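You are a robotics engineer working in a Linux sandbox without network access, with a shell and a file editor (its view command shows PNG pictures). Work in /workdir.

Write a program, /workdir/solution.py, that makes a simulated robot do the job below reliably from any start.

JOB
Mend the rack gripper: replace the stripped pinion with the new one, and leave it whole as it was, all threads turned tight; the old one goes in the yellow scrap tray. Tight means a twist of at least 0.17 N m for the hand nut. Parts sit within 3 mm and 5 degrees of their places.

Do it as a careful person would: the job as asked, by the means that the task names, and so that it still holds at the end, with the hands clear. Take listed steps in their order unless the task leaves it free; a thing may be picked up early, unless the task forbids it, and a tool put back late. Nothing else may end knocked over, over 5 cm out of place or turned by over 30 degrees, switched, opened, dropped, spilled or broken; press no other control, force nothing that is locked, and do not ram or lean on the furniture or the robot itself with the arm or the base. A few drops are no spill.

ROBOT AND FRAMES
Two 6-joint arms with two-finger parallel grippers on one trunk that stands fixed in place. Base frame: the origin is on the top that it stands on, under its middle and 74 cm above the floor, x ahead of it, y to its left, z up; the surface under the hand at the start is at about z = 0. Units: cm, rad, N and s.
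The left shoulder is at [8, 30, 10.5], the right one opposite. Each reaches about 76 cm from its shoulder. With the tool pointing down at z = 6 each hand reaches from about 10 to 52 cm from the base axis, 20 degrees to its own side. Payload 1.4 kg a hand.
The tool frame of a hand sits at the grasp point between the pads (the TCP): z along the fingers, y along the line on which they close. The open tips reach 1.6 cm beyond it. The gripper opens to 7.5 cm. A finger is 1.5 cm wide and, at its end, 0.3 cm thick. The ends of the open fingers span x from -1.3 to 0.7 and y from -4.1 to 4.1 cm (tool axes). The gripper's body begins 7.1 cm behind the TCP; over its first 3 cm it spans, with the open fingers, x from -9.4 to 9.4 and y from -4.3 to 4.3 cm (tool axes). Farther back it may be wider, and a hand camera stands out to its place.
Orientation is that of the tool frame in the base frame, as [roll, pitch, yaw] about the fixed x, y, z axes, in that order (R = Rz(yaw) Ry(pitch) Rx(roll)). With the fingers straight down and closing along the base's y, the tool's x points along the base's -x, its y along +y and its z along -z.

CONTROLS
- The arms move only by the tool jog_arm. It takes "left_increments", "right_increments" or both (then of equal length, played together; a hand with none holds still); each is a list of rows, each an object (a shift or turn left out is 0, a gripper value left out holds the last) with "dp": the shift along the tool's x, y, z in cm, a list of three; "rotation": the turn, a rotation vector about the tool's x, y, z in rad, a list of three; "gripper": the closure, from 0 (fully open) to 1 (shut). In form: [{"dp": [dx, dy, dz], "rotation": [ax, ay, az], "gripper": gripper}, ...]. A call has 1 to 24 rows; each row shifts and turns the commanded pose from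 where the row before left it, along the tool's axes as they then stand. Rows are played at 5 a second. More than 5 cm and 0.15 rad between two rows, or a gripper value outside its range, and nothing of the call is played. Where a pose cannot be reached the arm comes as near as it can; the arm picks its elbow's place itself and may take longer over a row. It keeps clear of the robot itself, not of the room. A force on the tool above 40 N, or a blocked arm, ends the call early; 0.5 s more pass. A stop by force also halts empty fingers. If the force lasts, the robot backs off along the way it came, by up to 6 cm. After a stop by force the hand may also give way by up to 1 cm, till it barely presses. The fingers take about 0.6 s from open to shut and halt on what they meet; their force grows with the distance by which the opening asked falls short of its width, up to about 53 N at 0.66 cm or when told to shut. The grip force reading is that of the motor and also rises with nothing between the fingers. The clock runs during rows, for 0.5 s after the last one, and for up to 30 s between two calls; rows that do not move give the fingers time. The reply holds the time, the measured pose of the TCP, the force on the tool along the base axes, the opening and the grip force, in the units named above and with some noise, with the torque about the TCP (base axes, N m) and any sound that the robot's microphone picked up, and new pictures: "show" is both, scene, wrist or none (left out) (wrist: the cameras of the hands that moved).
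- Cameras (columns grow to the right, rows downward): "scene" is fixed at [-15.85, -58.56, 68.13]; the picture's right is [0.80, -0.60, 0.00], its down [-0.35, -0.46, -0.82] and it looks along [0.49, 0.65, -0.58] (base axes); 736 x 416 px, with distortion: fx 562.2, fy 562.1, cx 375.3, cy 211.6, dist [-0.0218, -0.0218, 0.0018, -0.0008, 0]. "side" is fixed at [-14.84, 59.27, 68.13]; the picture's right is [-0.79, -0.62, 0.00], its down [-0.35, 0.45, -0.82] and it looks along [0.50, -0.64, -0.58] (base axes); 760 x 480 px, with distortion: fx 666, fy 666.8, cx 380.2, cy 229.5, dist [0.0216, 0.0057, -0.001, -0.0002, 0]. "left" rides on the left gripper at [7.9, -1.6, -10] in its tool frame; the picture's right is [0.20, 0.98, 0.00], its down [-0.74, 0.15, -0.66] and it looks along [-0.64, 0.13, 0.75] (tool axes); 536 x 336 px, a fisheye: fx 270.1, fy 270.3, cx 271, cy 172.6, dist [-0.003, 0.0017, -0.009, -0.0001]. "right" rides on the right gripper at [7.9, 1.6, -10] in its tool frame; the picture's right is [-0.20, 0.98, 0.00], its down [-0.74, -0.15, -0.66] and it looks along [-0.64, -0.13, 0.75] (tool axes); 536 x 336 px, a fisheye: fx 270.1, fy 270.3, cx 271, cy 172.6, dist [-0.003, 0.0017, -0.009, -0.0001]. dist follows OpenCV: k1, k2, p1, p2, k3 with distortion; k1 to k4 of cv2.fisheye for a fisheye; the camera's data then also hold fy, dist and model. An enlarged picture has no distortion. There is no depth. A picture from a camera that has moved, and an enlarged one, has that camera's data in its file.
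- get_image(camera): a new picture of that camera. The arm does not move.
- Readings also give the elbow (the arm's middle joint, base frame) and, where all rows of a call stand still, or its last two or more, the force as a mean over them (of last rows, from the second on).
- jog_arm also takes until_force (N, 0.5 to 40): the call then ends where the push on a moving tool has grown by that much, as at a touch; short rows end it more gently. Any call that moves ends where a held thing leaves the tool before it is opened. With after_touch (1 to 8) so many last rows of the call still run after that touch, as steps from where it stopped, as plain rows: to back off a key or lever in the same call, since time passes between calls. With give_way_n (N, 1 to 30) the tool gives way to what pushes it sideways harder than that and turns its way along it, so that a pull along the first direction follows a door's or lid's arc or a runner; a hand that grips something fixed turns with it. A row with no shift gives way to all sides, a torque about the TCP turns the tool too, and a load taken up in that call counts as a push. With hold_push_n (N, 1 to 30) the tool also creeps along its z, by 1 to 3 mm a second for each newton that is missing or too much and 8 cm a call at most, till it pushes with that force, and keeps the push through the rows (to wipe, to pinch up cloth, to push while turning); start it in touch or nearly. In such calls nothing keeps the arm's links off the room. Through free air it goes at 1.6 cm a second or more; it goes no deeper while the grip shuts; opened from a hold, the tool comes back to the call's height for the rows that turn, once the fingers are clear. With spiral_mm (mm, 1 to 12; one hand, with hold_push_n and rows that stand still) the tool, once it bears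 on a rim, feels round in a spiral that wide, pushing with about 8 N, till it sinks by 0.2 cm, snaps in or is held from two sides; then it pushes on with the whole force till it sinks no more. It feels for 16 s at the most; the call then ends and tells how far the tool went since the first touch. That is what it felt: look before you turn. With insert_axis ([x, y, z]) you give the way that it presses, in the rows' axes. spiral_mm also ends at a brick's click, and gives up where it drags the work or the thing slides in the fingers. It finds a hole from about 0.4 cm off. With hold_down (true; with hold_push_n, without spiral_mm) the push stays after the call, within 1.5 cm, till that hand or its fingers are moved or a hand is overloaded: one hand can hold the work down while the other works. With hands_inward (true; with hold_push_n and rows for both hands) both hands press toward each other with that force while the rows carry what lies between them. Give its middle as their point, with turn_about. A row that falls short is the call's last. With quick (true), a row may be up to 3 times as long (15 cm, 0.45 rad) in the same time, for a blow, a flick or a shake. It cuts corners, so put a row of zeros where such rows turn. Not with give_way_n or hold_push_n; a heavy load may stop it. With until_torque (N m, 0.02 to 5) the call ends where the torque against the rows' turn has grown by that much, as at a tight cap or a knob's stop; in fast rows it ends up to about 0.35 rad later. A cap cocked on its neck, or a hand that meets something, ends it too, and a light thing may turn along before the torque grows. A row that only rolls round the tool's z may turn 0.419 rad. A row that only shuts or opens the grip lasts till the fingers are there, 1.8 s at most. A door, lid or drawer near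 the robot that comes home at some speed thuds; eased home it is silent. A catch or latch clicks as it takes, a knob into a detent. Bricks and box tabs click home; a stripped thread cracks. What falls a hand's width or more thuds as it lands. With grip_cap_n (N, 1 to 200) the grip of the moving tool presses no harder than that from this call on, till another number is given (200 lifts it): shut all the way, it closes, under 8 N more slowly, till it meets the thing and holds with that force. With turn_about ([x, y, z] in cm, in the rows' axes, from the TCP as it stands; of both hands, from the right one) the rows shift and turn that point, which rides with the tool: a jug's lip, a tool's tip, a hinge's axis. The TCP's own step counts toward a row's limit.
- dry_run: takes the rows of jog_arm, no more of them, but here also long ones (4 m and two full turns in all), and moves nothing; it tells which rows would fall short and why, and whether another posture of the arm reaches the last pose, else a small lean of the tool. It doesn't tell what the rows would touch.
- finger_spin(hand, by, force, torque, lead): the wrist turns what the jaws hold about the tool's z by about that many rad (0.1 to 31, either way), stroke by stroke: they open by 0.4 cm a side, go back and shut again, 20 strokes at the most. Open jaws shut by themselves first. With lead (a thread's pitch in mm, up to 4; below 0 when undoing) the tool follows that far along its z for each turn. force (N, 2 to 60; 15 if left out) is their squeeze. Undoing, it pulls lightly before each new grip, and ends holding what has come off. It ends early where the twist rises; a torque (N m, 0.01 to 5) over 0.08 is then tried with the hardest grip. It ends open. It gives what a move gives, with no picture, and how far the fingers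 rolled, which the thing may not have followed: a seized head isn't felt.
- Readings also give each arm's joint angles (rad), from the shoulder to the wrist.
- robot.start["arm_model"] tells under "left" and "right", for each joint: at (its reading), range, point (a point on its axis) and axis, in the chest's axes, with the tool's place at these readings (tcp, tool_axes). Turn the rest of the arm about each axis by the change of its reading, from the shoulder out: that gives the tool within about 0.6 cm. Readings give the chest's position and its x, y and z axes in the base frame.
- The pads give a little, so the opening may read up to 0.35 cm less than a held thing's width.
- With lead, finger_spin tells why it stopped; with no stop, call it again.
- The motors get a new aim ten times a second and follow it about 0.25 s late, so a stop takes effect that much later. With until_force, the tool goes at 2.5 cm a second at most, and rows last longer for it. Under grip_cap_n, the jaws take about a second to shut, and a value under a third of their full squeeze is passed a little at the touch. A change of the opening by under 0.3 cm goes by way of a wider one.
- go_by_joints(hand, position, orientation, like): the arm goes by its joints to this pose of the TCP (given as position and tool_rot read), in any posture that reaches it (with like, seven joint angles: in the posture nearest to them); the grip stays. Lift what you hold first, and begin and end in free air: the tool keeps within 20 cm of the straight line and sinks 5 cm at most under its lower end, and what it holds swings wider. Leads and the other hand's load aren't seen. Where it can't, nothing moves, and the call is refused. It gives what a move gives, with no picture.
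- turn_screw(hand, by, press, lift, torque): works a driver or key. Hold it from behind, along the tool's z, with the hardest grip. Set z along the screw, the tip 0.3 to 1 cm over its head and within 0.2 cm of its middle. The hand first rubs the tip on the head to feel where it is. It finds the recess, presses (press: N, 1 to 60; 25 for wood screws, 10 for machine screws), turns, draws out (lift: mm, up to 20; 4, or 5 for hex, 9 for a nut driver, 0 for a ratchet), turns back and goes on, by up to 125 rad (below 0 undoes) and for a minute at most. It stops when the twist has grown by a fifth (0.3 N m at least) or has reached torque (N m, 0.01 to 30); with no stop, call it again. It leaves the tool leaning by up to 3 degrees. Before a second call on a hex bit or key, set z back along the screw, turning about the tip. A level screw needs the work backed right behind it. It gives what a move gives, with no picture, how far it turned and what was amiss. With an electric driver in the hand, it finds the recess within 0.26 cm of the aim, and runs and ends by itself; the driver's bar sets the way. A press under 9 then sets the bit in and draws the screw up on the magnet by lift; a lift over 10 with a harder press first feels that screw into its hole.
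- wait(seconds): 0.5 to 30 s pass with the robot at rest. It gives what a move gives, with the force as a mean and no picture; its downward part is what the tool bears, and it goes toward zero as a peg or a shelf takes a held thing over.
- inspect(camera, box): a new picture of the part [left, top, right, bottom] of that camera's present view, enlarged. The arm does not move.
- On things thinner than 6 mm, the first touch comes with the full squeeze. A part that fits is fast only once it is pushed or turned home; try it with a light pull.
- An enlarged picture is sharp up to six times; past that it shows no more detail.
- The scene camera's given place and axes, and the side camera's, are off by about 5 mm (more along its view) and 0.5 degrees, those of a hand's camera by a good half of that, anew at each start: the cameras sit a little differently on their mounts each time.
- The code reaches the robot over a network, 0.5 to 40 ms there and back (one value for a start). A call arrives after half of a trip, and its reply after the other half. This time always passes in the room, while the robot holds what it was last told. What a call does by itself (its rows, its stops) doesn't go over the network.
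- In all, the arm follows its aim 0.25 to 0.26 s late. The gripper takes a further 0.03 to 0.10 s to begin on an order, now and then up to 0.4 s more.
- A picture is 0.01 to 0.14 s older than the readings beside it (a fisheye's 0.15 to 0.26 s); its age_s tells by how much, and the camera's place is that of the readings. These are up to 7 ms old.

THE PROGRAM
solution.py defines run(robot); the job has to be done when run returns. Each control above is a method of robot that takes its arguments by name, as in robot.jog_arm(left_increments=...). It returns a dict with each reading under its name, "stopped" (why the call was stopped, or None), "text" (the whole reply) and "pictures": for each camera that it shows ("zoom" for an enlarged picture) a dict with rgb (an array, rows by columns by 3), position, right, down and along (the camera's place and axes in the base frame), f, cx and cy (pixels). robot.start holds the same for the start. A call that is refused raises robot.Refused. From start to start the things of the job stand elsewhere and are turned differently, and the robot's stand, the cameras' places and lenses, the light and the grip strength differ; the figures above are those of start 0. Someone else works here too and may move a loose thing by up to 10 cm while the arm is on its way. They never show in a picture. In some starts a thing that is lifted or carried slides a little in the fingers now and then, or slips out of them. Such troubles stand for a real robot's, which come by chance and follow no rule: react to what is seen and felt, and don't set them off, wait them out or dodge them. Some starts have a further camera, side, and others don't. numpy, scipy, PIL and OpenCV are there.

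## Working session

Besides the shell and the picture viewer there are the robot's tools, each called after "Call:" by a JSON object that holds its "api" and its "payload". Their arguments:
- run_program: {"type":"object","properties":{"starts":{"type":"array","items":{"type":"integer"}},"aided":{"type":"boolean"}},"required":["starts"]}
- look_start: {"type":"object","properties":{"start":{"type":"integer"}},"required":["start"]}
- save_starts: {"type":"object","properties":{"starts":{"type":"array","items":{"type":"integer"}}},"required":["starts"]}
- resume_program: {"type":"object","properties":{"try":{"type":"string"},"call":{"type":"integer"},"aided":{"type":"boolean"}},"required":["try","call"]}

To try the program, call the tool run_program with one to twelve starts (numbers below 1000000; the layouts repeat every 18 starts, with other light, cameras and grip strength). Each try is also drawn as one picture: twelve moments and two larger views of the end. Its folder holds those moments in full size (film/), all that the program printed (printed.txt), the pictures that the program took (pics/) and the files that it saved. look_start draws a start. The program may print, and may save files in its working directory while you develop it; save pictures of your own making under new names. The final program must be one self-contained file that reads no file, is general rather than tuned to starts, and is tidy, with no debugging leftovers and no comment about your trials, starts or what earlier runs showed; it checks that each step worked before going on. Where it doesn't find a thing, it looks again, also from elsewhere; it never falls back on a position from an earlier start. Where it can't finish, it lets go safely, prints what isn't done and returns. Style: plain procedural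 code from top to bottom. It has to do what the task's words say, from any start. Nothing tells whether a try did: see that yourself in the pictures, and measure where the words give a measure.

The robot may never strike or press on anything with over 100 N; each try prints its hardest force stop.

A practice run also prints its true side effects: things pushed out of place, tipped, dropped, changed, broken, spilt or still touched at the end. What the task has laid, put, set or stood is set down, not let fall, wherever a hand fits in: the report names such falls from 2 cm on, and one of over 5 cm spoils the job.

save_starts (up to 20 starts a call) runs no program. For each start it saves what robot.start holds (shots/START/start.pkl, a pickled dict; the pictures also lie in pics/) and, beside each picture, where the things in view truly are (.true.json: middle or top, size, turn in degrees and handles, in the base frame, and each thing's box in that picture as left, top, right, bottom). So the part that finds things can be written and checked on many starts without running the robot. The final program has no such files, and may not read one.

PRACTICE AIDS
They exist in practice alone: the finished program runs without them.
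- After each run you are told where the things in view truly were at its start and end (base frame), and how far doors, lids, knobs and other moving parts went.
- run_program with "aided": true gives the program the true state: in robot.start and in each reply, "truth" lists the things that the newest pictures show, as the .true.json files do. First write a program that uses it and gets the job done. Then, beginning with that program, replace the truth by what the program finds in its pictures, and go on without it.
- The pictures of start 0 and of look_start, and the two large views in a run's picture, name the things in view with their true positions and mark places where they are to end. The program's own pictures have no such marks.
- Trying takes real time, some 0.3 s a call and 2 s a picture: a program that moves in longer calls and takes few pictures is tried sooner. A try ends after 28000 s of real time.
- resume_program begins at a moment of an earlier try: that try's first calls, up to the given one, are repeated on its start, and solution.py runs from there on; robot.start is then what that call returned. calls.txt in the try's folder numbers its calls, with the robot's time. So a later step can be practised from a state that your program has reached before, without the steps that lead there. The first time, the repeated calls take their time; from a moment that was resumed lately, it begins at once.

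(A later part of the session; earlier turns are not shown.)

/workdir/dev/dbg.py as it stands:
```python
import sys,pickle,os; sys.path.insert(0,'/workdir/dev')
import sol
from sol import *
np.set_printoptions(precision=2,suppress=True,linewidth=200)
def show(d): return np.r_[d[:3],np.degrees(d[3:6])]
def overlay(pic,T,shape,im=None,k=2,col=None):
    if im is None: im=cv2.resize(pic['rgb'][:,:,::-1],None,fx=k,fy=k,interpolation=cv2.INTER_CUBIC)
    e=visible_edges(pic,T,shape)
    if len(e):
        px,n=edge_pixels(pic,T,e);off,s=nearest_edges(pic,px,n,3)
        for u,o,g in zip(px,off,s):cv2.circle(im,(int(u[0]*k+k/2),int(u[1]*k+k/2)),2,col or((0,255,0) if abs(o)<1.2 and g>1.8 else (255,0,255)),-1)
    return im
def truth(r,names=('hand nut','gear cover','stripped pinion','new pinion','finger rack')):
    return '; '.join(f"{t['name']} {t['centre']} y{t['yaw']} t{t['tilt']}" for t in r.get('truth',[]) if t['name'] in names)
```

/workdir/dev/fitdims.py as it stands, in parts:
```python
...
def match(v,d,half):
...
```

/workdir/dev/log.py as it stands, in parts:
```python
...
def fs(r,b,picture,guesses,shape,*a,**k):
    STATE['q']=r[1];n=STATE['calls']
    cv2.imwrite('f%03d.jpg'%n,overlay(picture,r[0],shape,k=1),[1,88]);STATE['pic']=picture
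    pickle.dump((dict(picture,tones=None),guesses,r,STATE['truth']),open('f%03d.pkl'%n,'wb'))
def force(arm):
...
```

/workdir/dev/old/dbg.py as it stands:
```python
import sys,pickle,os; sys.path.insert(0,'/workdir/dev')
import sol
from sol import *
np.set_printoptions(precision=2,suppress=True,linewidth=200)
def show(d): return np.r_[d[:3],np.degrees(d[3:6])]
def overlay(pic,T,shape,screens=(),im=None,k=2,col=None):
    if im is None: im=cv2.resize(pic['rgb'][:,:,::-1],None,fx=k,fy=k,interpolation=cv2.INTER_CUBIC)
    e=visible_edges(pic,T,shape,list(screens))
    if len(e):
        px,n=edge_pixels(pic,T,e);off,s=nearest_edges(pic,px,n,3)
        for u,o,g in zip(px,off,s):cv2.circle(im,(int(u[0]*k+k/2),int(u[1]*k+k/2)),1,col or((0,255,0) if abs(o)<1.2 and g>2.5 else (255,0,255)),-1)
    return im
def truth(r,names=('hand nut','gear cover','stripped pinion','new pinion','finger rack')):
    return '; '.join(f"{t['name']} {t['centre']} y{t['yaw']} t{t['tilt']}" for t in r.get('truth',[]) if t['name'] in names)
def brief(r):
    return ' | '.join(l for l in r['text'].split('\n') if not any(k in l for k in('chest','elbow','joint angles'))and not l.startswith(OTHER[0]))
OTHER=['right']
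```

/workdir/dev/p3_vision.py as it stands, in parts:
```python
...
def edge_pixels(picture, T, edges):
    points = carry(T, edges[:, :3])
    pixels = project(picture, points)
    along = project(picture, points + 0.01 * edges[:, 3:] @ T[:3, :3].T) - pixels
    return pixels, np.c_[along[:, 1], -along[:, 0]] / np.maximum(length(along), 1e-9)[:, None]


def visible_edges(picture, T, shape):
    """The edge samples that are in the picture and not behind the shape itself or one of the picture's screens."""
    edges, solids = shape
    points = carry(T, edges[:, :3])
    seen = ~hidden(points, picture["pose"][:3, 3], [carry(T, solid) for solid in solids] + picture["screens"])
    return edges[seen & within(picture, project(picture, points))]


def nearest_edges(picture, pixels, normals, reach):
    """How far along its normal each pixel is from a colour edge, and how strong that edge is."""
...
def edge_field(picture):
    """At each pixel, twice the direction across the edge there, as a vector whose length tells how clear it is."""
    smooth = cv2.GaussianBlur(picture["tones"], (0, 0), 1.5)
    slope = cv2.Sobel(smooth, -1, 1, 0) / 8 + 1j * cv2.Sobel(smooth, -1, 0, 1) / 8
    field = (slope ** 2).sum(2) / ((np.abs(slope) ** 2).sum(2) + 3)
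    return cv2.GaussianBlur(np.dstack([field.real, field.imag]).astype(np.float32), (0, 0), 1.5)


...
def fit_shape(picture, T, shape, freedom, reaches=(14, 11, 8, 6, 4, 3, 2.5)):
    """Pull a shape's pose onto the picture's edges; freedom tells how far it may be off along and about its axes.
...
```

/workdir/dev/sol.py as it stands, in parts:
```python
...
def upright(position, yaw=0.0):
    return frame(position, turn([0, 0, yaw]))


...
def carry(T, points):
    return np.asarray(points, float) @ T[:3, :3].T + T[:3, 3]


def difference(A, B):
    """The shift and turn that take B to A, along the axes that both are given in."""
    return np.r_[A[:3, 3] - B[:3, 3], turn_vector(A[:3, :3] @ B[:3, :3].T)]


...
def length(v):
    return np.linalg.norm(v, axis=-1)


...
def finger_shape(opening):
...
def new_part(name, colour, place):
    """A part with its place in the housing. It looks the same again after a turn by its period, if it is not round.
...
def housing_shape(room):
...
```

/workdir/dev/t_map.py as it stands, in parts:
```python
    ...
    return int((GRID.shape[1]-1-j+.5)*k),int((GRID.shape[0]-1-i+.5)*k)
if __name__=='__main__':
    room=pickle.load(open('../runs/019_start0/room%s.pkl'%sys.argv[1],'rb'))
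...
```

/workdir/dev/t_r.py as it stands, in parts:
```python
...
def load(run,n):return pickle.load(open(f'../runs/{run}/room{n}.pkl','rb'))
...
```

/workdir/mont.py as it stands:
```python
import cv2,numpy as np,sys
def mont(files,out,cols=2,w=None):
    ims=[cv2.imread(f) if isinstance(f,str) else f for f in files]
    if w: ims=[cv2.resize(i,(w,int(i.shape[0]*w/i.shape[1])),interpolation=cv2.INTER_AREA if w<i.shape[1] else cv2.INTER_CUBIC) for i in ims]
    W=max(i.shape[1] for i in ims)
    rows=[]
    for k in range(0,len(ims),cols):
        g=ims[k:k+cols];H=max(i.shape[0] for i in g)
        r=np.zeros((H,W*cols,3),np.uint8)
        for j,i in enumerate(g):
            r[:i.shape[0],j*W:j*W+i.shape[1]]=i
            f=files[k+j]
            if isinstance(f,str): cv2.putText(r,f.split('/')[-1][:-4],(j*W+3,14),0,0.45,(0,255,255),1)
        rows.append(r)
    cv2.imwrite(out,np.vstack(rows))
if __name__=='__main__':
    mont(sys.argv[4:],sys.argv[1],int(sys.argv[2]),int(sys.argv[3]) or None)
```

```bash
cd /workdir; grep -n -B12 -A22 '!!!!! the cover slipped' runs/020_start18/log.txt | cut -c1-210; grep -n -B8 -A4 '!!!!! row 2' runs/020_start18/log.txt | cut -c1-210
```

```text
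196-197   368 pick_up left cover 0.4 True
197-198   370     glide left [28.85  5.08 12.2 ] y0.9 t179.0 err [ 0.01  0.14  0.08  0.25  0.01 -0.1 ] F[0.2, 0.4, -0.5] Mz0.02 o2.77 g0.1
198-200   376     arrive left [15.8  -4.82  4.97] y0.4 t180.0 err [ 0.06 -0.05  0.15  0.06 -0.2  -0.17]
199-201   376   sight left cover True q0.82 [16.   -4.79  0.23] y0.6 t0.0 true [16.2, -4.9, 0.4] y-89 t0
200-202   378     arrive left [16.   -4.79  4.23] y0.6 t180.0 err [ 0.05 -0.07  0.05 -0.17 -0.21  0.12]
201-203   378   sight left cover True q0.80 [15.92 -4.79  0.24] y0.6 t0.0 true [16.2, -4.9, 0.4] y-89 t0
202-204   381     arrive left [15.92 -4.79  4.24] y0.6 t180.0 err [-0.06  0.07 -0.09  0.06 -0.14 -0.27]
203-205   381   sight left cover True q0.81 [15.97 -4.76  0.27] y0.6 t0.0 true [16.2, -4.9, 0.4] y-89 t0
204-206   383     glide left [15.97 -4.76  2.02] y0.6 t180.0 err [ 0.06 -0.09  0.26  0.06 -0.14  0.06] F[-1.0, 0.4, 1.6] Mz0.02 o6.27 g0.2
205-208   385     glide left [15.97 -4.76  2.82] y0.6 t180.0 err [-0.01  0.15 -0.26  0.73  0.13 -0.06] F[-0.5, 0.7, -1.6] Mz-0.02 o5.49 g52.4
206-209   388 STOPPED stopped in row 12 (left hand): the held thing left the tool; the commanded pose is now the measured one
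207-209   388 TEXT heard: thud
208:209   388 !!!!! the cover slipped out of the fingers | nuts [19.9, 3.8, 0.7] y-74 t0; [19.2, 9.0, 0.7] y-127 t0 | cover [20.0, -2.3, 1.0] y-90 t7 | old [40.3, -22.0, 1.6] y-90 t0 | new [29.0, 5.0, 5.3] y-14
209-209   388 ===== trouble real 617
210-214   390   sight scene cover True q0.90 [19.96 -2.99  0.19] y-0.0 t7.3 true [20.0, -2.3, 1.0] y-90 t7
211-214   390 pick_up left cover 0.4 True
212-217   399     arrive left [19.96 -2.99  4.6 ] y180.0 t180.0 err [-0.15 -0.18  0.12  0.05  0.2  -0.2 ]
213-218   399   sight left cover True q0.91 [19.72 -2.16  0.82] y0.3 t7.3 true [20.0, -2.3, 1.0] y-90 t7
214-219   401     arrive left [19.21 -2.17  4.79] y-179.7 t172.7 err [-0.01 -0.11  0.1  -0.28 -0.12 -0.12]
215-220   401   sight left cover True q0.86 [19.76 -2.16  0.88] y0.5 t7.8 true [20.0, -2.3, 1.0] y-90 t7
216-221   403     glide left [19.52 -2.17  2.61] y-179.5 t172.2 err [ 0.05  0.13 -0.02 -0.15 -0.08 -0.2 ] F[0.4, 0.1, 0.0] Mz-0.01 o6.29 g0.0
217-223   406     glide left [19.52 -2.17  3.41] y-179.5 t172.2 err [ 0.07  0.47 -0.43  0.94 -0.01 -0.22] F[-0.5, -1.4, -0.9] Mz-0.01 o5.5 g52.5
218-224   412     travel left [28.73  5.07 12.8 ] y0.2 t179.8 err [-0.13  0.14 -0.17  0.23  0.09 -0.01]
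219-225   412   bearings q0.90 [-0.11  0.    0.03 -0.19  0.09 -0.18] err [-0.13  0.14 -0.17  0.23  0.09 -0.01]
220-226   415     arrive left [28.73  5.07  9.34] y0.2 t179.8 err [ 0.12  0.14  0.12 -0.23 -0.3  -0.07]
221-227   415   bearings q0.90 [ 0.08 -0.01  0.01 -0.01 -0.04  0.17] err [ 0.12  0.14  0.12 -0.23 -0.3  -0.07]
222-228   415   hold True q0.91 [-0.04  0.02  0.   -1.25 -0.31  0.04] [29.08  5.22  7.83] y-179.4 t1.2 true [29.3, 5.1, 8.2] y90 t1
223-229   417     arrive left [28.7   5.08  9.37] y0.3 t178.6 err [-0.01 -0.06 -0.23  0.17 -0.01  0.11]
224-230   417   bearings q0.90 [-0.    0.02 -0.01  0.1   0.06  0.02] err [-0.01 -0.06 -0.23  0.17 -0.01  0.11]
225-231   417   hold True q0.89 [-0.   -0.   -0.    0.06 -0.06  0.02] [28.81  5.03  7.49] y-179.4 t0.2 true [29.0, 4.9, 7.9] y90 t0
226-232   419     glide left [28.7   5.08  8.32] y0.3 t178.6 err [-0.01  0.02  0.02  0.21 -0.01  0.12] F[-0.7, -0.5, 0.3] Mz-0.01 o5.5 g52.6
227-233   421     glide left [28.7   5.08  7.62] y0.3 t178.6 err [ 0.   -0.04  0.03  0.09 -0.02  0.12] F[-0.3, 0.1, 0.3] Mz-0.03 o5.5 g52.4
228-234   422     glide left [28.7   5.08  6.52] y0.3 t178.6 err [ 0.01 -0.03  0.3   0.09 -0.02  0.12] F[0.5, -1.0, 4.6] Mz0.0 o5.5 g52.4
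229-234   422   press_home True [29.0, 5.0, 5.3] y-141 t0; [40.3, -22.0, 1.6] y-90 t0 [29.1, 4.9, 5.6] y90 t0 [29.7, 6.8, 7.0] y-90 t0; [28.3, 3.1, 7.0] y90 t0
230-235   423     glide left [28.7   5.08  6.77] y0.3 t178.6 err [-0.02 -0.02  0.08  0.21 -0.01  0.12] F[-0.5, -0.1, -0.4] Mz0.03 o5.5 g52.7
270-272   515     stroke err [-0.03  0.02 -0.05  0.17 -0.11 -0.03] F[2.2, -1.2, 1.2] Mz-0.03 o3.58 g0.1 [19.9, 3.8, 0.7] y-74 t0; [32.3, 5.0, 6.7] y57 t0
271-273   519 STOPPED stopped in row 13 (left hand): the torque grew by the amount asked; the commanded pose is now the measured one
272-273   519     stroke err [0. 0. 0. 0. 0. 0.] F[-0.2, 2.2, -0.2] Mz-0.09 o2.22 g49.6 [19.9, 3.8, 0.7] y-74 t0; [32.3, 5.0, 6.6] y-150 t0
273-274   520     stroke err [-0.05  0.1   0.02  0.43  0.29  1.28] F[-2.6, 3.4, -1.5] Mz-0.01 o3.61 g0.0 [19.9, 3.8, 0.7] y-74 t0; [32.3, 5.0, 6.6] y-150 t0
274-276   522     stroke err [-0.12 -0.06  0.09  0.24  0.11  3.34] F[2.1, -4.5, 2.9] Mz0.39 o2.35 g53.7 [19.9, 3.8, 0.7] y-74 t0; [32.3, 5.0, 6.6] y-152 t0
275-276   522   tighten False
276-277   524 TEXT left hand out of reach, approached as far as the arm can: row 1 (row 1: the arm can't take that pose from this posture; short by 0.0 cm and 0.052 rad)
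277-277   524     stroke err [  -0.13   -0.01    0.05   -0.34    0.41 -170.61] F[0.7, 0.3, 0.7] Mz-0.02 o3.55 g0.1 [19.9, 3.8, 0.7] y-74 t0; [32.3, 5.0, 6.6] y-152 t0
278:277   524 !!!!! row 2 steps farther than a row can; nothing moved | nuts [19.9, 3.8, 0.7] y-74 t0; [32.3, 5.0, 6.6] y-152 t0 | cover [29.0, 4.9, 5.6] y91 t0 | old [40.3, -22.0, 1.6] y-90 t0 | new [29.0, 5.0
279-277   524 ===== trouble real 811
280-279   527     glide left [32.12  5.1  13.  ] y-166.2 t180.0 err [ 0.07 -0.01  0.67 -0.2   0.05 67.63] F[-1.8, 1.7, -0.8] Mz0.02 o4.36 g0.1
281-281   528 !!!!! row 1 steps farther than a row can; nothing moved | nuts [19.9, 3.8, 0.7] y-74 t0; [32.3, 5.0, 6.6] y-152 t0 | cover [29.0, 4.9, 5.6] y91 t0 | old [40.3, -22.0, 1.6] y-90 t0 | new [29.0, 5.0
282-281   528 ===== trouble real 815
```

```bash
cd /workdir; grep -n -B8 -A70 '!!!!! the cover slipped' runs/020_start21/log.txt | cut -c1-230
```

```text
115-113   255     travel left [22.84  0.02 12.8 ] y0.2 t180.0 err [ 0.   -0.22  0.12 -0.07  0.21 -0.26]
116-114   255   bearings q0.88 [-0.1   0.04  0.01 -0.24 -0.37 -0.27] err [ 0.   -0.22  0.12 -0.07  0.2  -0.26]
117-115   258     arrive left [22.84  0.02  9.15] y0.2 t180.0 err [-0.02 -0.08 -0.07 -0.02 -0.15 -0.19]
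118-116   258   bearings q0.80 [ 0.05 -0.04  0.06 -0.06 -0.08  0.12] err [-0.02 -0.08 -0.07 -0.02 -0.15 -0.19]
119-117   260     arrive left [22.84  0.02  9.15] y0.2 t180.0 err [-0.05  0.12 -0.18  0.02  0.35  0.01]
120-118   260   bearings q0.81 [-0.    0.   -0.05  0.09  0.05  0.03] err [-0.05  0.12 -0.18  0.02  0.36  0.01]
121-119   262     glide left [22.84  0.02  6.9 ] y0.2 t180.0 err [ 0.07 -0.06  0.26 -0.37  0.04  0.03] F[-0.3, 0.4, 0.2] Mz0.01 o6.21 g0.1
122-121   266 STOPPED stopped in row 8 (left hand): the held thing left the tool; the commanded pose is now the measured one
123:121   266 !!!!! the cover slipped out of the fingers | nuts [14.8, -3.1, 0.7] y-56 t0; [14.8, 5.4, 0.7] y-104 t0 | cover [24.0, 0.0, 5.6] y-90 t0 | old [24.0, 0.1, 5.3] y-90 t0 | new [0.7, 19.0, 1.2] y170 t0
124-121   266 ===== trouble real 424
125-123   269     glide left [22.79  0.14 13.  ] y0.2 t179.8 err [-0.04  0.1   0.06  0.12  0.11  0.  ] F[-0.2, 1.0, -1.9] Mz-0.01 o5.6 g0.1
126-125   272     travel left [20.73  3.64 15.5 ] y-60.8 t180.0 err [-0.07  0.11 -0.09  0.11  0.02 -0.15]
127-128   273   bearings q0.71 [0.21 0.09 0.2  0.52 0.97 0.45] err [-0.06  0.06 -0.17  0.26  0.1  -0.2 ]
128-129   273   search left cover [22.68  0.15  4.5 ] True q0.93 [37.56 -7.44 -2.71] y84.7 t53.1 False true [24.0, 0.0, 5.6] y-90 t0 8s
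129-129   273 ===== take_off cover real 444
130-130   273   tray spot 5.4 [ 17.96 -19.92   0.4 ] y-0.0 t0.0
131-130   273 pick_up right stripped pinion -3 True
132-131   286     travel left [25.  31.5 15. ] y-0.0 t180.0 err [ 0.01 -0.05  0.13  0.45 -0.45 -0.68]
133-132   291     travel right [20.88 -3.47 15.5 ] y60.7 t180.0 err [-0.   -0.   -0.22 -0.2  -0.12 -0.23]
134-133   291 calibrated right q0.86 [22.84  0.02  0.  ] y0.2 t0.0 [24.0, 0.0, 3.6] y-90 t0 [ 11.39  -8.27  15.92  26.24 -12.55  -0.56]
135-135   296     travel right [22.84  0.02 12.8 ] y0.2 t180.0 err [0.15 0.27 0.11 0.54 0.   0.18]
136-136   296   bearings q0.84 [-0.14 -0.06 -0.1  -0.02 -0.16  0.48] err [0.15 0.27 0.11 0.54 0.   0.18]
137-137   299     arrive right [22.84  0.02  8.8 ] y0.2 t180.0 err [-0.16  0.08  0.18  0.11  0.12  0.19]
138-138   299   bearings q0.80 [ 0.08  0.05  0.    0.2   0.07 -0.18] err [-0.16  0.08  0.18  0.11  0.12  0.19]
139-139   302     arrive right [22.84  0.02  8.8 ] y0.2 t180.0 err [ 0.08  0.06  0.06  0.08 -0.1   0.02]
140-140   302   bearings q0.78 [-0.01 -0.03  0.    0.11  0.02  0.06] err [ 0.08  0.06  0.06  0.08 -0.1   0.02]
141-141   304     glide right [22.84  0.02  7.  ] y0.2 t180.0 err [-0.04 -0.11  0.58  0.13  0.03  0.02] F[0.6, 2.1, 6.4] Mz-0.02 o2.79 g0.1
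142-141   304 !!!!! the fingers met something on their way down to the stripped pinion | nuts [14.8, -3.1, 0.7] y-56 t0; [14.8, 5.4, 0.7] y-104 t0 | cover [24.0, 0.0, 5.6] y-90 t0 | old [24.0, 0.1, 5.3] y-90 t0 | new [0.7, 19.0, 1
143-141   304 ===== trouble real 477
144-143   308     glide right [22.84  0.02 13.  ] y0.2 t180.0 err [-0.01 -0.21 -0.05 -0.38  0.15  0.01] F[-1.2, -1.2, -0.9] Mz0.01 o3.59 g0.0
145-145   308   sight scene stripped pinion False q0.53 [ 14.4 -24.    0. ] y-0.0 t0.0 true [24.0, 0.0, 5.3] y-90 t0
146-146   308   sight scene stripped pinion False q0.50 [ 29.2 -58.    0. ] y-0.0 t0.0 true [24.0, 0.0, 5.3] y-90 t0
147-147   308   sight scene stripped pinion False q0.50 [ 44.4 -49.2   0. ] y-0.0 t0.0 true [24.0, 0.0, 5.3] y-90 t0
148-148   308   sight scene stripped pinion False q0.52 [ 20.8 -16.    0. ] y-0.0 t0.0 true [24.0, 0.0, 5.3] y-90 t0
149-150   316     travel right [ 25.  -31.5  15. ] y-0.0 t180.0 err [-0.26 -0.15 -0.16 -0.48  0.12 -0.02]
150-151   322     travel left [20.88  3.51 15.5 ] y-60.7 t180.0 err [ 0.22 -0.08  0.19  0.09  0.24  0.79]
151-153   322   sight left stripped pinion True q0.67 [ 26.91 -13.21  -0.38] y7.9 t45.0 true [24.0, 0.0, 5.3] y-90 t0
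152-154   322   sight left stripped pinion False q0.32 [ 44.4 -45.2   0. ] y-0.0 t0.0 true [24.0, 0.0, 5.3] y-90 t0
153-155   322   sight left stripped pinion False q0.23 [ 13.2 -18.4   0. ] y-0.0 t0.0 true [24.0, 0.0, 5.3] y-90 t0
154-156   322   bearings q0.75 [ 0.   -0.07 -0.05  0.01 -0.04 -0.24] err [ 0.22 -0.08  0.19  0.09  0.24  0.79]
155-157   322     noted True [23.75 -2.45  6.64] y-120.1 t122.1 off place [ 0.91 -2.47  2.54]
156-157   322   search left stripped pinion [24.8 -2.4  1. ] True q0.66 [23.75 -2.45  6.64] y-120.1 t122.1 False true [24.0, 0.0, 5.3] y-90 t0 5s
157-158   322   tray spot 5.4 [ 17.96 -19.92   0.4 ] y-0.0 t0.0
158-158   322 pick_up right stripped pinion -3 False
159-159   332     travel left [25.  31.5 15. ] y-0.0 t180.0 err [ 0.08  0.16 -0.08  0.08 -0.02 -0.52]
160-162   340     travel right [23.73 -0.79 12.8 ] y90.6 t174.9 err [ 0.13  0.42  0.26  0.51 -0.17 -0.21]
161-163   340   bearings q0.70 [ 0.21 -0.11 -0.11 -0.06  0.93 -0.34] err [ 0.14  0.42  0.26  0.5  -0.17 -0.21]
162-164   343     arrive right [23.73 -0.35 11.69] y90.6 t174.9 err [ 0.13  0.01 -0.1  -0.21  0.24 -0.32]
163-165   343   bearings q0.70 [-0.29  0.13 -0.02 -0.18 -0.82  0.31] err [ 0.13  0.01 -0.1  -0.21  0.24 -0.32]
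164-166   343     noted False [22.82 -0.17  7.23] y-121.8 t112.9 off place [-0.02 -0.19  3.13]
165-166   343   sight right stripped pinion False q0.41 [23.75 -2.45  6.64] y-120.1 t122.1 true [24.0, 0.0, 5.3] y-90 t0
166-168   343   sight scene stripped pinion False q0.53 [ 14.4 -24.    0. ] y-0.0 t0.0 true [24.0, 0.0, 5.3] y-90 t0
167-169   343   sight scene stripped pinion False q0.50 [20.4  7.2  0. ] y-0.0 t0.0 true [24.0, 0.0, 5.3] y-90 t0
168-170   343   sight scene stripped pinion True q0.65 [ 21.59 -24.56   0.2 ] y12.2 t0.0 true [24.0, 0.0, 5.3] y-90 t0
169-170   343 pick_up right stripped pinion -3 False
170-172   352     arrive right [ 21.59 -24.56   6.2 ] y89.4 t180.0 err [ 0.14 -0.11  0.11  0.3  -0.13  0.13]
171-173   352   sight right stripped pinion False q0.41 [ 21.59 -24.56   0.  ] y12.2 t0.0 true [24.0, 0.0, 5.3] y-90 t0
172-175   352     noted False [21.7   7.23 -3.03] y-8.3 t0.8 off place [-1.14  7.2  -7.13]
173-175   352   sight scene stripped pinion False q0.49 [20.4  7.2  0. ] y-0.0 t0.0 true [24.0, 0.0, 5.3] y-90 t0
174-176   352   sight scene stripped pinion False q0.42 [ 13.6 -18.8   0. ] y-0.0 t0.0 true [24.0, 0.0, 5.3] y-90 t0
175-177   352   sight scene stripped pinion True q0.60 [ 13.39 -23.17   3.53] y-9.0 t0.0 true [24.0, 0.0, 5.3] y-90 t0
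176-177   352 pick_up right stripped pinion -3 False
177-178   362     arrive right [ 14.55 -23.97   6.2 ] y-34.7 t162.0 err [ 0.01 -0.02  0.05  0.09  0.11  0.3 ]
178-179   362   sight right stripped pinion False q0.55 [ 13.39 -23.17   0.  ] y-9.0 t0.0 true [24.0, 0.0, 5.3] y-90 t0
179-181   362   sight scene stripped pinion False q0.54 [49.2 30.   0. ] y-0.0 t0.0 true [24.0, 0.0, 5.3] y-90 t0
180-182   362   sight scene stripped pinion False q0.52 [ 14.4 -22.4   0. ] y-0.0 t0.0 true [24.0, 0.0, 5.3] y-90 t0
181-183   362   sight scene stripped pinion False q0.52 [  6.4 -28.8   0. ] y-0.0 t0.0 true [24.0, 0.0, 5.3] y-90 t0
182-185   371     travel right [ 20.69 -16.43  15.5 ] y145.9 t180.0 err [-0.15  0.1  -0.2  -0.62  0.25  0.44]
183-188   372   sight right stripped pinion False q0.43 [-14.   15.2   0. ] y-0.0 t0.0 true [24.0, 0.0, 5.3] y-90 t0
184-189   372   sight right stripped pinion False q0.22 [22.  17.6  0. ] y-0.0 t0.0 true [24.0, 0.0, 5.3] y-90 t0
185-190   379     travel right [ 14.24 -11.78  15.5 ] y-37.5 t180.0 err [ 0.07  0.24  0.32  0.52 -0.2  -0.48]
186-192   379   sight right stripped pinion True q0.59 [  3.59 -31.84  -0.03] y-3.9 t0.0 true [24.0, 0.0, 5.3] y-90 t0
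187-192   379 !!!!! neither hand can get at the stripped pinion | nuts [14.8, -3.1, 0.7] y-56 t0; [14.8, 5.4, 0.7] y-104 t0 | cover [24.0, 0.0, 5.6] y-90 t0 | old [24.0, 0.0, 5.3] y-90 t0 | new [0.7, 19.0, 1.2] y170 t0
188-192   379 ===== trouble real 593
189-194   379   sight scene stripped pinion False q0.54 [ 14.4 -24.    0. ] y-0.0 t0.0 true [24.0, 0.0, 5.3] y-90 t0
190-195   379     noted False [20.5   8.33 -0.18] y8.2 t1.9 off place [-2.34  8.31 -4.28]
191-195   379   sight scene stripped pinion False q0.48 [20.4  7.2  0. ] y-0.0 t0.0 true [24.0, 0.0, 5.3] y-90 t0
192-196   379   sight scene stripped pinion False q0.43 [57.6 28.   0. ] y-0.0 t0.0 true [24.0, 0.0, 5.3] y-90 t0
193-197   379   sight scene stripped pinion False q0.48 [ 20.8 -16.    0. ] y-0.0 t0.0 true [24.0, 0.0, 5.3] y-90 t0
```

```bash
cd /workdir; python3 - <<'E'
import re,glob,numpy as np
for f in sorted(glob.glob('runs/01[5-9]_start*/log.txt')+glob.glob('runs/02*_start*/log.txt')):
    L=open(f).read().split('\n');out=[]
    for i,l in enumerate(L):
        m=re.search(r'glide \w+ \[(.*?)\].*err \[(.*?)\].* o6\.[123]\d* g0',l)
        if m and i+1<len(L) and ('o5.' in L[i+1] or 'STOPPED' in L[i+1]):
            e=np.array(m.group(2).split(),float);nxt=' '.join(L[i+1:i+6])
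            o=re.search(r' o(5\.\d+)',L[i+1])
            out.append('%.2f/%s%s'%(e[2],o and o.group(1),' SLIP' if 'left the tool' in nxt or 'slipped' in nxt else ''))
    if out:print(f[5:-8],out)
E
python3 mont.py v/a.png 2 800 runs/020_start21/f129.jpg runs/020_start21/f157.jpg runs/020_start21/f170.jpg runs/020_start21/f153.jpg
```

```text
018_start0 ['-0.03/5.49', '-0.09/5.49']
018_start10 ['0.13/5.49']
018_start11 ['0.05/5.47']
018_start12 ['0.26/5.48', '0.06/5.48']
018_start14 ['-0.01/5.49']
018_start15 ['0.08/5.5']
018_start2 ['0.11/5.49', '-0.04/5.49']
018_start5 ['-0.02/5.49', '0.03/5.49']
018_start6 ['0.16/5.5', '-0.00/5.5']
018_start7 ['-0.04/None SLIP']
018_start8 ['0.07/5.5', '-0.02/5.5']
018_start9 ['0.01/5.5', '-0.12/5.5']
019_start0 ['0.14/5.49', '0.09/5.49']
019_start10 ['0.06/5.49', '-0.07/5.49']
019_start11 ['0.04/5.47', '0.17/5.47']
019_start13 ['0.10/5.49', '-0.06/5.49']
019_start14 ['0.05/5.49', '-0.06/5.49']
019_start15 ['0.08/5.5', '0.00/5.5']
019_start16 ['0.22/5.51']
019_start17 ['0.04/5.48']
019_start25 ['-0.04/5.49']
019_start3 ['0.15/5.49']
019_start5 ['-0.07/5.49', '-0.01/5.49']
019_start7 ['0.07/5.5', '0.01/5.5']
020_start18 ['-0.02/5.5', '0.26/5.49 SLIP', '-0.02/5.5']
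020_start19 ['0.03/5.49', '0.04/5.49']
020_start20 ['-0.03/5.47', '0.01/5.47']
020_start21 ['0.26/None SLIP']
020_start24 ['0.18/5.5', '-0.01/5.5']
020_start26 ['-0.05/5.5', '0.10/5.5']
020_start28 ['0.27/5.5', '0.04/5.5']
020_start29 ['0.04/5.5', '0.07/5.5']
020_start31 ['0.01/5.47', '0.03/5.51']
020_start34 ['-0.10/5.48', '0.02/5.48']
020_start35 ['-0.04/5.5', '0.01/5.5']
020_start43 ['0.12/5.48', '-0.06/5.48']
```

View /workdir/v/a.png

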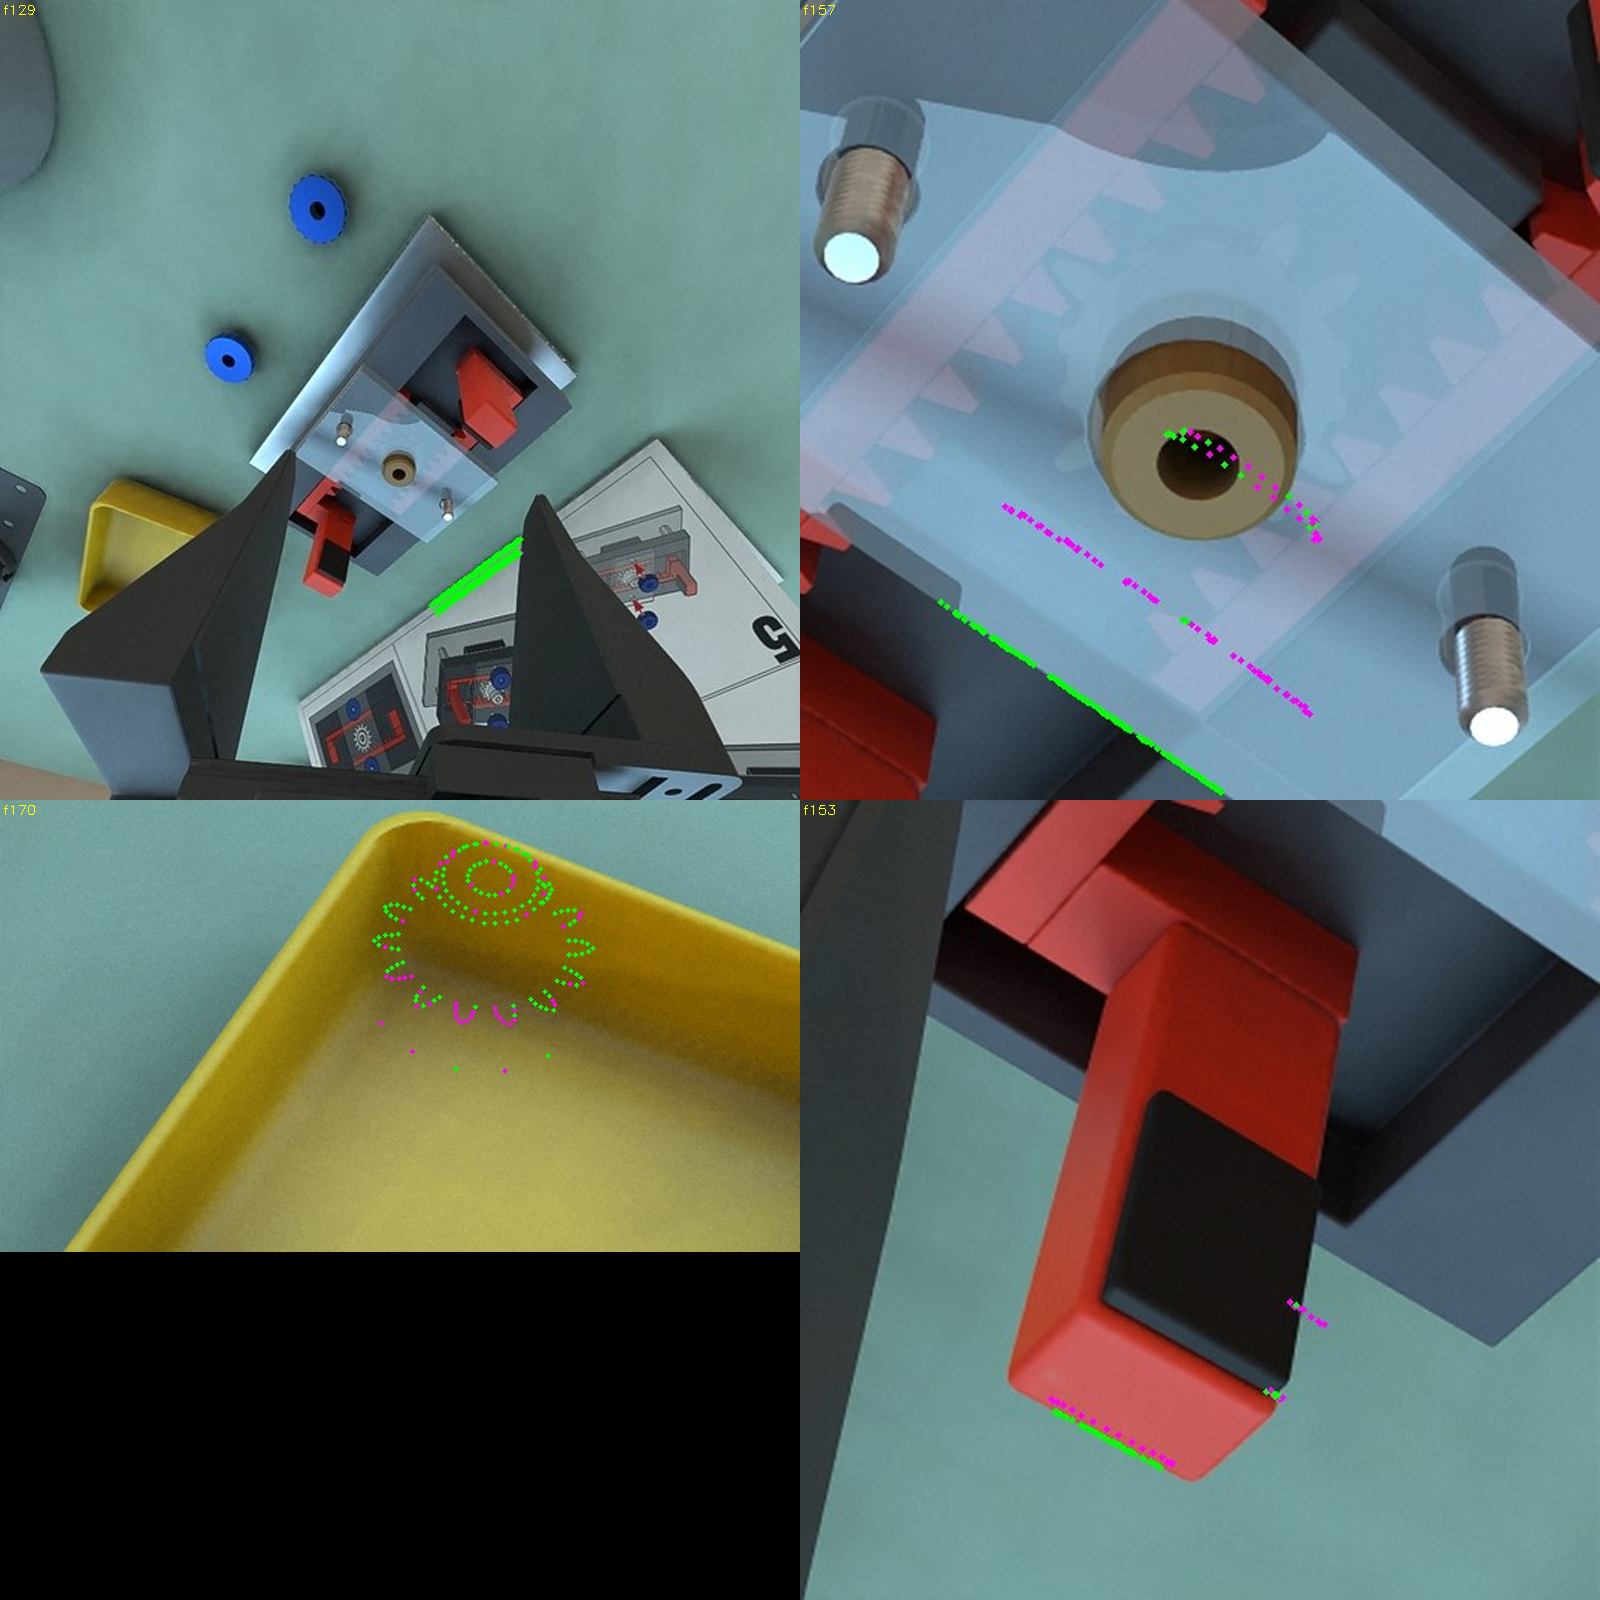

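```bash
cd /workdir/dev; cat > t_q.py <<'E'
from dbg import *
import glob,re
KEY={'nut':('blue','hand nut'),'cover':('tinted','gear cover'),'stripped':('brown','stripped pinion'),'new':('white','new pinion')}
PARTS={k:new_part(k,c,(0,0,0)) for k,(c,_) in KEY.items()}
def items(pattern):
    for f in sorted(glob.glob(pattern)):
        held=None
        for l in open(f):
            m=re.match(r' *(\d+) +\d+ +(sight|search) (\w+) (near nut|far nut|cover|stripped|new)',l)
            h=re.match(r' *(\d+) +\d+ +hold \w+ q',l)
            if m:n,kind,cam,k=m.groups();k=k.split()[-1]
            elif h:n,kind,cam,k=h.group(1),'hold','hand',None
            else:continue
            try:pic,g,(T,q),truth=pickle.load(open(f[:-7]+'f%03d.pkl'%int(n),'rb'))
            except Exception:continue
            if k is None:
                c=np.array(re.search(r'true \[(.*?)\]',l).group(1).split(','),float) if 'true [' in l else None
                ks=[kk for kk,(_,nm) in KEY.items() for t in truth if t['name']==nm and c is not None and np.allclose(t['centre'],c)]
                if not ks:continue
                k=ks[0]
            mid=carry(T,[0,0,PARTS[k]['height']/2])
            d=min([length(mid-t['centre']) for t in truth if t['name']==KEY[k][1]]+[99])
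            yield dict(f=f[8:-8],n=int(n),kind=kind,cam='fixed' if cam in('scene','side') else 'hand',k=k,pic=pic,T=T,q=q,d=d)
def measures(it):
    pic=dict(it['pic']);shape=PARTS[it['k']]['shape'];T=it['T']
    pic['tones']=np.sqrt(255*pic['rgb'].astype(np.float32))
    e=visible_edges(pic,T,shape)
    if len(e)<20:return None
    px,nm=edge_pixels(pic,T,e);off,st=nearest_edges(pic,px,nm,2.5)
    fld=cv2.remap(edge_field(pic),(px+off[:,None]*nm)[None].astype(np.float32),None,cv2.INTER_LINEAR)[0]
    ag=(fld@[1,1j]*np.conj((nm@[1,1j])**2)).real
    return dict(off=off,st=st,ag=ag,nm=nm,total=len(shape[0]))
if __name__=='__main__':
    out=[]
    for it in items('../runs/020_start*/log.txt'):
        m=measures(it)
        if m:it.pop('pic');out.append(dict(it,**m))
    pickle.dump(out,open('/tmp/q.pkl','wb'));print(len(out))
E
time python3 t_q.py; cat > t_q2.py <<'E'
from dbg import *
D=pickle.load(open('/tmp/q.pkl','rb'))
def Q(it,thr,prior):
    good=(np.abs(it['off'])<1)&(it['st']>1.8)&(it['ag']>thr)
    if prior is None:return good.sum()/max(len(good),it['total']/4)
    a=np.arange(6)*np.pi/6;w=(it['nm']@np.array([np.cos(a),np.sin(a)]))**2
    return (good@w/np.maximum(w.sum(0),it['total']*prior)).min()
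for k in('nut','cover','stripped','new'):
  for cam in('hand','fixed'):
    pos=[it for it in D if it['k']==k and it['cam']==cam and it['d']<4 and it['q']>.58];neg=[it for it in D if it['k']==k and it['cam']==cam and it['d']>=4]
    print(k,cam,len(pos),len(neg))
    for thr,prior in((-9,None),(.1,None),(.2,None),(.1,.1),(.2,.1)):
        p=np.sort([Q(i,thr,prior) for i in pos]);n=np.sort([Q(i,thr,prior) for i in neg])
        print('  ',thr,prior,'pos',p[:4],np.median(p).round(2) if len(p) else '','neg',n[-4:])
E
python3 t_q2.py
```

```text
520
nut hand 216 1
   -9 None pos [0.8  0.83 0.83 0.83] 0.9 neg [0.19]
   0.1 None pos [0.79 0.82 0.82 0.82] 0.89 neg [0.01]
   0.2 None pos [0.78 0.79 0.8  0.81] 0.88 neg [0.]
   0.1 0.1 pos [0.7  0.71 0.72 0.72] 0.85 neg [0.]
   0.2 0.1 pos [0.7  0.71 0.71 0.72] 0.84 neg [0.]
nut fixed 1 0
   -9 None pos [0.83] 0.83 neg []
   0.1 None pos [0.83] 0.83 neg []
   0.2 None pos [0.82] 0.82 neg []
   0.1 0.1 pos [0.8] 0.8 neg []
   0.2 0.1 pos [0.8] 0.8 neg []
cover hand 82 1
   -9 None pos [0.6  0.66 0.72 0.73] 0.87 neg [0.97]
   0.1 None pos [0.57 0.62 0.68 0.69] 0.84 neg [0.93]
   0.2 None pos [0.55 0.61 0.63 0.64] 0.8 neg [0.91]
   0.1 0.1 pos [0.52 0.56 0.61 0.64] 0.8 neg [0.13]
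   0.2 0.1 pos [0.5  0.54 0.58 0.58] 0.75 neg [0.13]
cover fixed 1 0
   -9 None pos [0.9] 0.9 neg []
   0.1 None pos [0.85] 0.85 neg []
   0.2 None pos [0.78] 0.78 neg []
   0.1 0.1 pos [0.83] 0.83 neg []
   0.2 0.1 pos [0.77] 0.77 neg []
stripped hand 23 41
   -9 None pos [0.65 0.65 0.68 0.69] 0.73 neg [0.64 0.66 0.72 0.73]
   0.1 None pos [0.6  0.61 0.62 0.62] 0.69 neg [0.42 0.49 0.5  0.6 ]
   0.2 None pos [0.58 0.58 0.59 0.62] 0.66 neg [0.4  0.47 0.48 0.6 ]
   0.1 0.1 pos [0.05 0.57 0.57 0.6 ] 0.64 neg [0.22 0.23 0.26 0.26]
   0.2 0.1 pos [0.05 0.53 0.55 0.56] 0.63 neg [0.16 0.16 0.17 0.2 ]
stripped fixed 0 54
   -9 None pos []  neg [0.59 0.6  0.64 0.64]
   0.1 None pos []  neg [0.28 0.3  0.3  0.32]
   0.2 None pos []  neg [0.22 0.22 0.23 0.25]
   0.1 0.1 pos []  neg [0.26 0.27 0.27 0.29]
   0.2 0.1 pos []  neg [0.2  0.2  0.2  0.23]
new hand 84 0
   -9 None pos [0.82 0.83 0.87 0.87] 0.93 neg []
   0.1 None pos [0.76 0.81 0.83 0.85] 0.91 neg []
   0.2 None pos [0.76 0.78 0.83 0.85] 0.89 neg []
   0.1 0.1 pos [0.74 0.74 0.82 0.82] 0.89 neg []
   0.2 0.1 pos [0.72 0.74 0.82 0.82] 0.88 neg []
new fixed 11 3
   -9 None pos [0.84 0.89 0.9  0.91] 0.93 neg [0.15 0.2  0.26]
   0.1 None pos [0.83 0.89 0.9  0.9 ] 0.92 neg [0.09 0.16 0.19]
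   0.2 None pos [0.83 0.89 0.89 0.9 ] 0.92 neg [0.08 0.15 0.18]
   0.1 0.1 pos [0.78 0.84 0.89 0.9 ] 0.9 neg [0.05 0.07 0.09]
   0.2 0.1 pos [0.78 0.84 0.89 0.89] 0.89 neg [0.04 0.07 0.07]
real	0m25.664s
user	0m16.915s
sys	0m2.079s
```

```bash
cd /workdir/dev; cat > t_q3.py <<'E'
from t_q import *
def Q(pic,T,shape):
    pic=dict(pic,tones=np.sqrt(255*pic['rgb'].astype(np.float32)))
    e=visible_edges(pic,T,shape)
    if len(e)<20:return 0,0
    px,nm=edge_pixels(pic,T,e);off,st=nearest_edges(pic,px,nm,2.5)
    fld=cv2.remap(edge_field(pic),(px+off[:,None]*nm)[None].astype(np.float32),None,cv2.INTER_LINEAR)[0]
    ag=(fld@[1,1j]*np.conj((nm@[1,1j])**2)).real
    good=(np.abs(off)<1)&(st>1.8)&(ag>.1)
    a=np.arange(6)*np.pi/6;w=(nm@np.array([np.cos(a),np.sin(a)]))**2
    return (good@w/np.maximum(w.sum(0),len(shape[0])*.1)).min(),good.mean()
hs=housing_shape(dict(racks=[0,0],parts=[]));R={'bearings':[],'mount':[],'housing':[],'calibrated':[],'wrong':[]}
rng=np.random.default_rng(0)
for f in sorted(glob.glob('../runs/020_start*/log.txt')+glob.glob('../runs/019_start*/log.txt')):
    for l in open(f):
        m=re.match(r' *(\d+) +\d+ +(bearings|mount|housing|calibrated)',l)
        if m and (m.group(2)!='bearings' or rng.random()<.4):
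            pic,g,(T,q),truth=pickle.load(open(f[:-7]+'f%03d.pkl'%int(m.group(1)),'rb'))
            sh=(finger_shape(7.5)[0],[]) if m.group(2)=='mount' else hs
            R[m.group(2)].append((*Q(pic,T,sh),q))
            if m.group(2)!='mount' and rng.random()<.3:
                p=dict(pic,tones=np.sqrt(255*pic['rgb'].astype(np.float32)))
                T2,q2=fit_shape(p,T@upright([*rng.normal(0,1.2,2),rng.normal(0,.6)],rng.normal(0,.05)),hs,[1.5,1.5,1.5,.06,.06,.1])
                if length(difference(T2,T)[:3])>.3:R['wrong'].append((*Q(pic,T2,hs),q2))
for k,v in R.items():
    v=np.array(v);print(k,len(v),'new',np.sort(v[:,0])[:5],np.sort(v[:,0])[-5:],'old',np.sort(v[:,2])[:3],np.sort(v[:,2])[-3:])
E
time python3 t_q3.py; grep -h "^ *[0-9]* *[0-9]* racks" ../runs/020_start*/log.txt | sed 's/.*np.float64(\([0-9.]*\)), np.float64(\([0-9.]*\)).*/\1,\2/' | tr '\n' ' '
```

```text
bearings 358 new [0.22 0.39 0.45 0.45 0.45] [0.87 0.87 0.88 0.9  0.91] old [0.59 0.61 0.62] [0.93 0.93 0.93]
mount 48 new [0.82 0.85 0.88 0.88 0.88] [0.98 1.   1.   1.   1.  ] old [0.95 0.95 0.95] [1. 1. 1.]
housing 24 new [0.57 0.59 0.6  0.61 0.64] [0.8  0.8  0.82 0.82 0.85] old [0.68 0.7  0.71] [0.91 0.92 0.95]
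calibrated 43 new [0.35 0.38 0.65 0.68 0.68] [0.84 0.84 0.84 0.85 0.86] old [0.6  0.61 0.74] [0.9  0.91 0.91]
wrong 118 new [0.07 0.08 0.08 0.09 0.09] [0.32 0.32 0.32 0.38 0.39] old [0.17 0.18 0.21] [0.67 0.73 0.76]
0.82,0.79 0.92,0.92 0.84,0.95 0.85,1.0 0.81,0.7 0.81,0.82 0.84,0.92 0.68,0.75 0.85,0.83 0.9,0.86 0.99,0.89 0.93,0.83 0.79,0.85 0.85,0.95 0.71,0.79 0.82,0.75 0.88,0.81 0.81,0.69 0.77,0.86 0.72,0.68 0.79,0.84 0.89,0.89 0.74,0.81 0.74,0.82 0.84,0.82 0.55,0.71 0.76,0.92 0.84,0.85 0.69,0.77 0.68,0.81 0.85,0.86 0.84,0.85 0.71,0.71 0.84,0.8 0.93,0.84 0.82,0.78 
real	0m41.971s
user	0m35.637s
sys	0m4.936s
```

```bash
cd /workdir/dev; python3 - <<'E'
import re
src=open('t_q3.py').read().split('hs=housing_shape')[0]
exec(src)
hs=housing_shape(dict(racks=[0,0],parts=[]));low=[]
for f in sorted(glob.glob('../runs/020_start*/log.txt')+glob.glob('../runs/019_start*/log.txt')):
    for l in open(f):
        m=re.match(r' *(\d+) +\d+ +(bearings|calibrated).* q(0.[56]\d)',l)
        if m:
            pic,g,(T,q),truth=pickle.load(open(f[:-7]+'f%03d.pkl'%int(m.group(1)),'rb'))
            low.append((Q(pic,T,hs)[0],q,f[:-7]+'f%03d.jpg'%int(m.group(1))))
low.sort()
for x in low[:12]:print(x)
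os.system('cd ..; python3 mont.py v/a.png 3 600 '+' '.join(x[2][3:] for x in low[:6]))
E
```

```text
(np.float64(0.21922754559961274), np.float64(0.6481927710843374), '../runs/020_start29/f173.jpg')
(np.float64(0.27938745671296694), np.float64(0.6937354988399071), '../runs/020_start29/f176.jpg')
(np.float64(0.3134101417887136), np.float64(0.6395348837209303), '../runs/020_start31/f351.jpg')
(np.float64(0.34926832658623064), np.float64(0.6528189910979229), '../runs/020_start29/f332.jpg')
(np.float64(0.352319985586423), np.float64(0.6067073170731707), '../runs/019_start11/f128.jpg')
(np.float64(0.3754622789892297), np.float64(0.6217765042979942), '../runs/020_start31/f326.jpg')
(np.float64(0.38456564910451324), np.float64(0.6031746031746031), '../runs/020_start29/f143.jpg')
(np.float64(0.3851949681408315), np.float64(0.6722689075630253), '../runs/020_start31/f275.jpg')
(np.float64(0.3987208632466444), np.float64(0.6629213483146067), '../runs/020_start31/f309.jpg')
(np.float64(0.41829684751076396), np.float64(0.6657458563535912), '../runs/020_start31/f320.jpg')
(np.float64(0.4456199052527753), np.float64(0.6581920903954802), '../runs/020_start31/f334.jpg')
(np.float64(0.4499494837533973), np.float64(0.5915492957746479), '../runs/019_start5/f231.jpg')
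```

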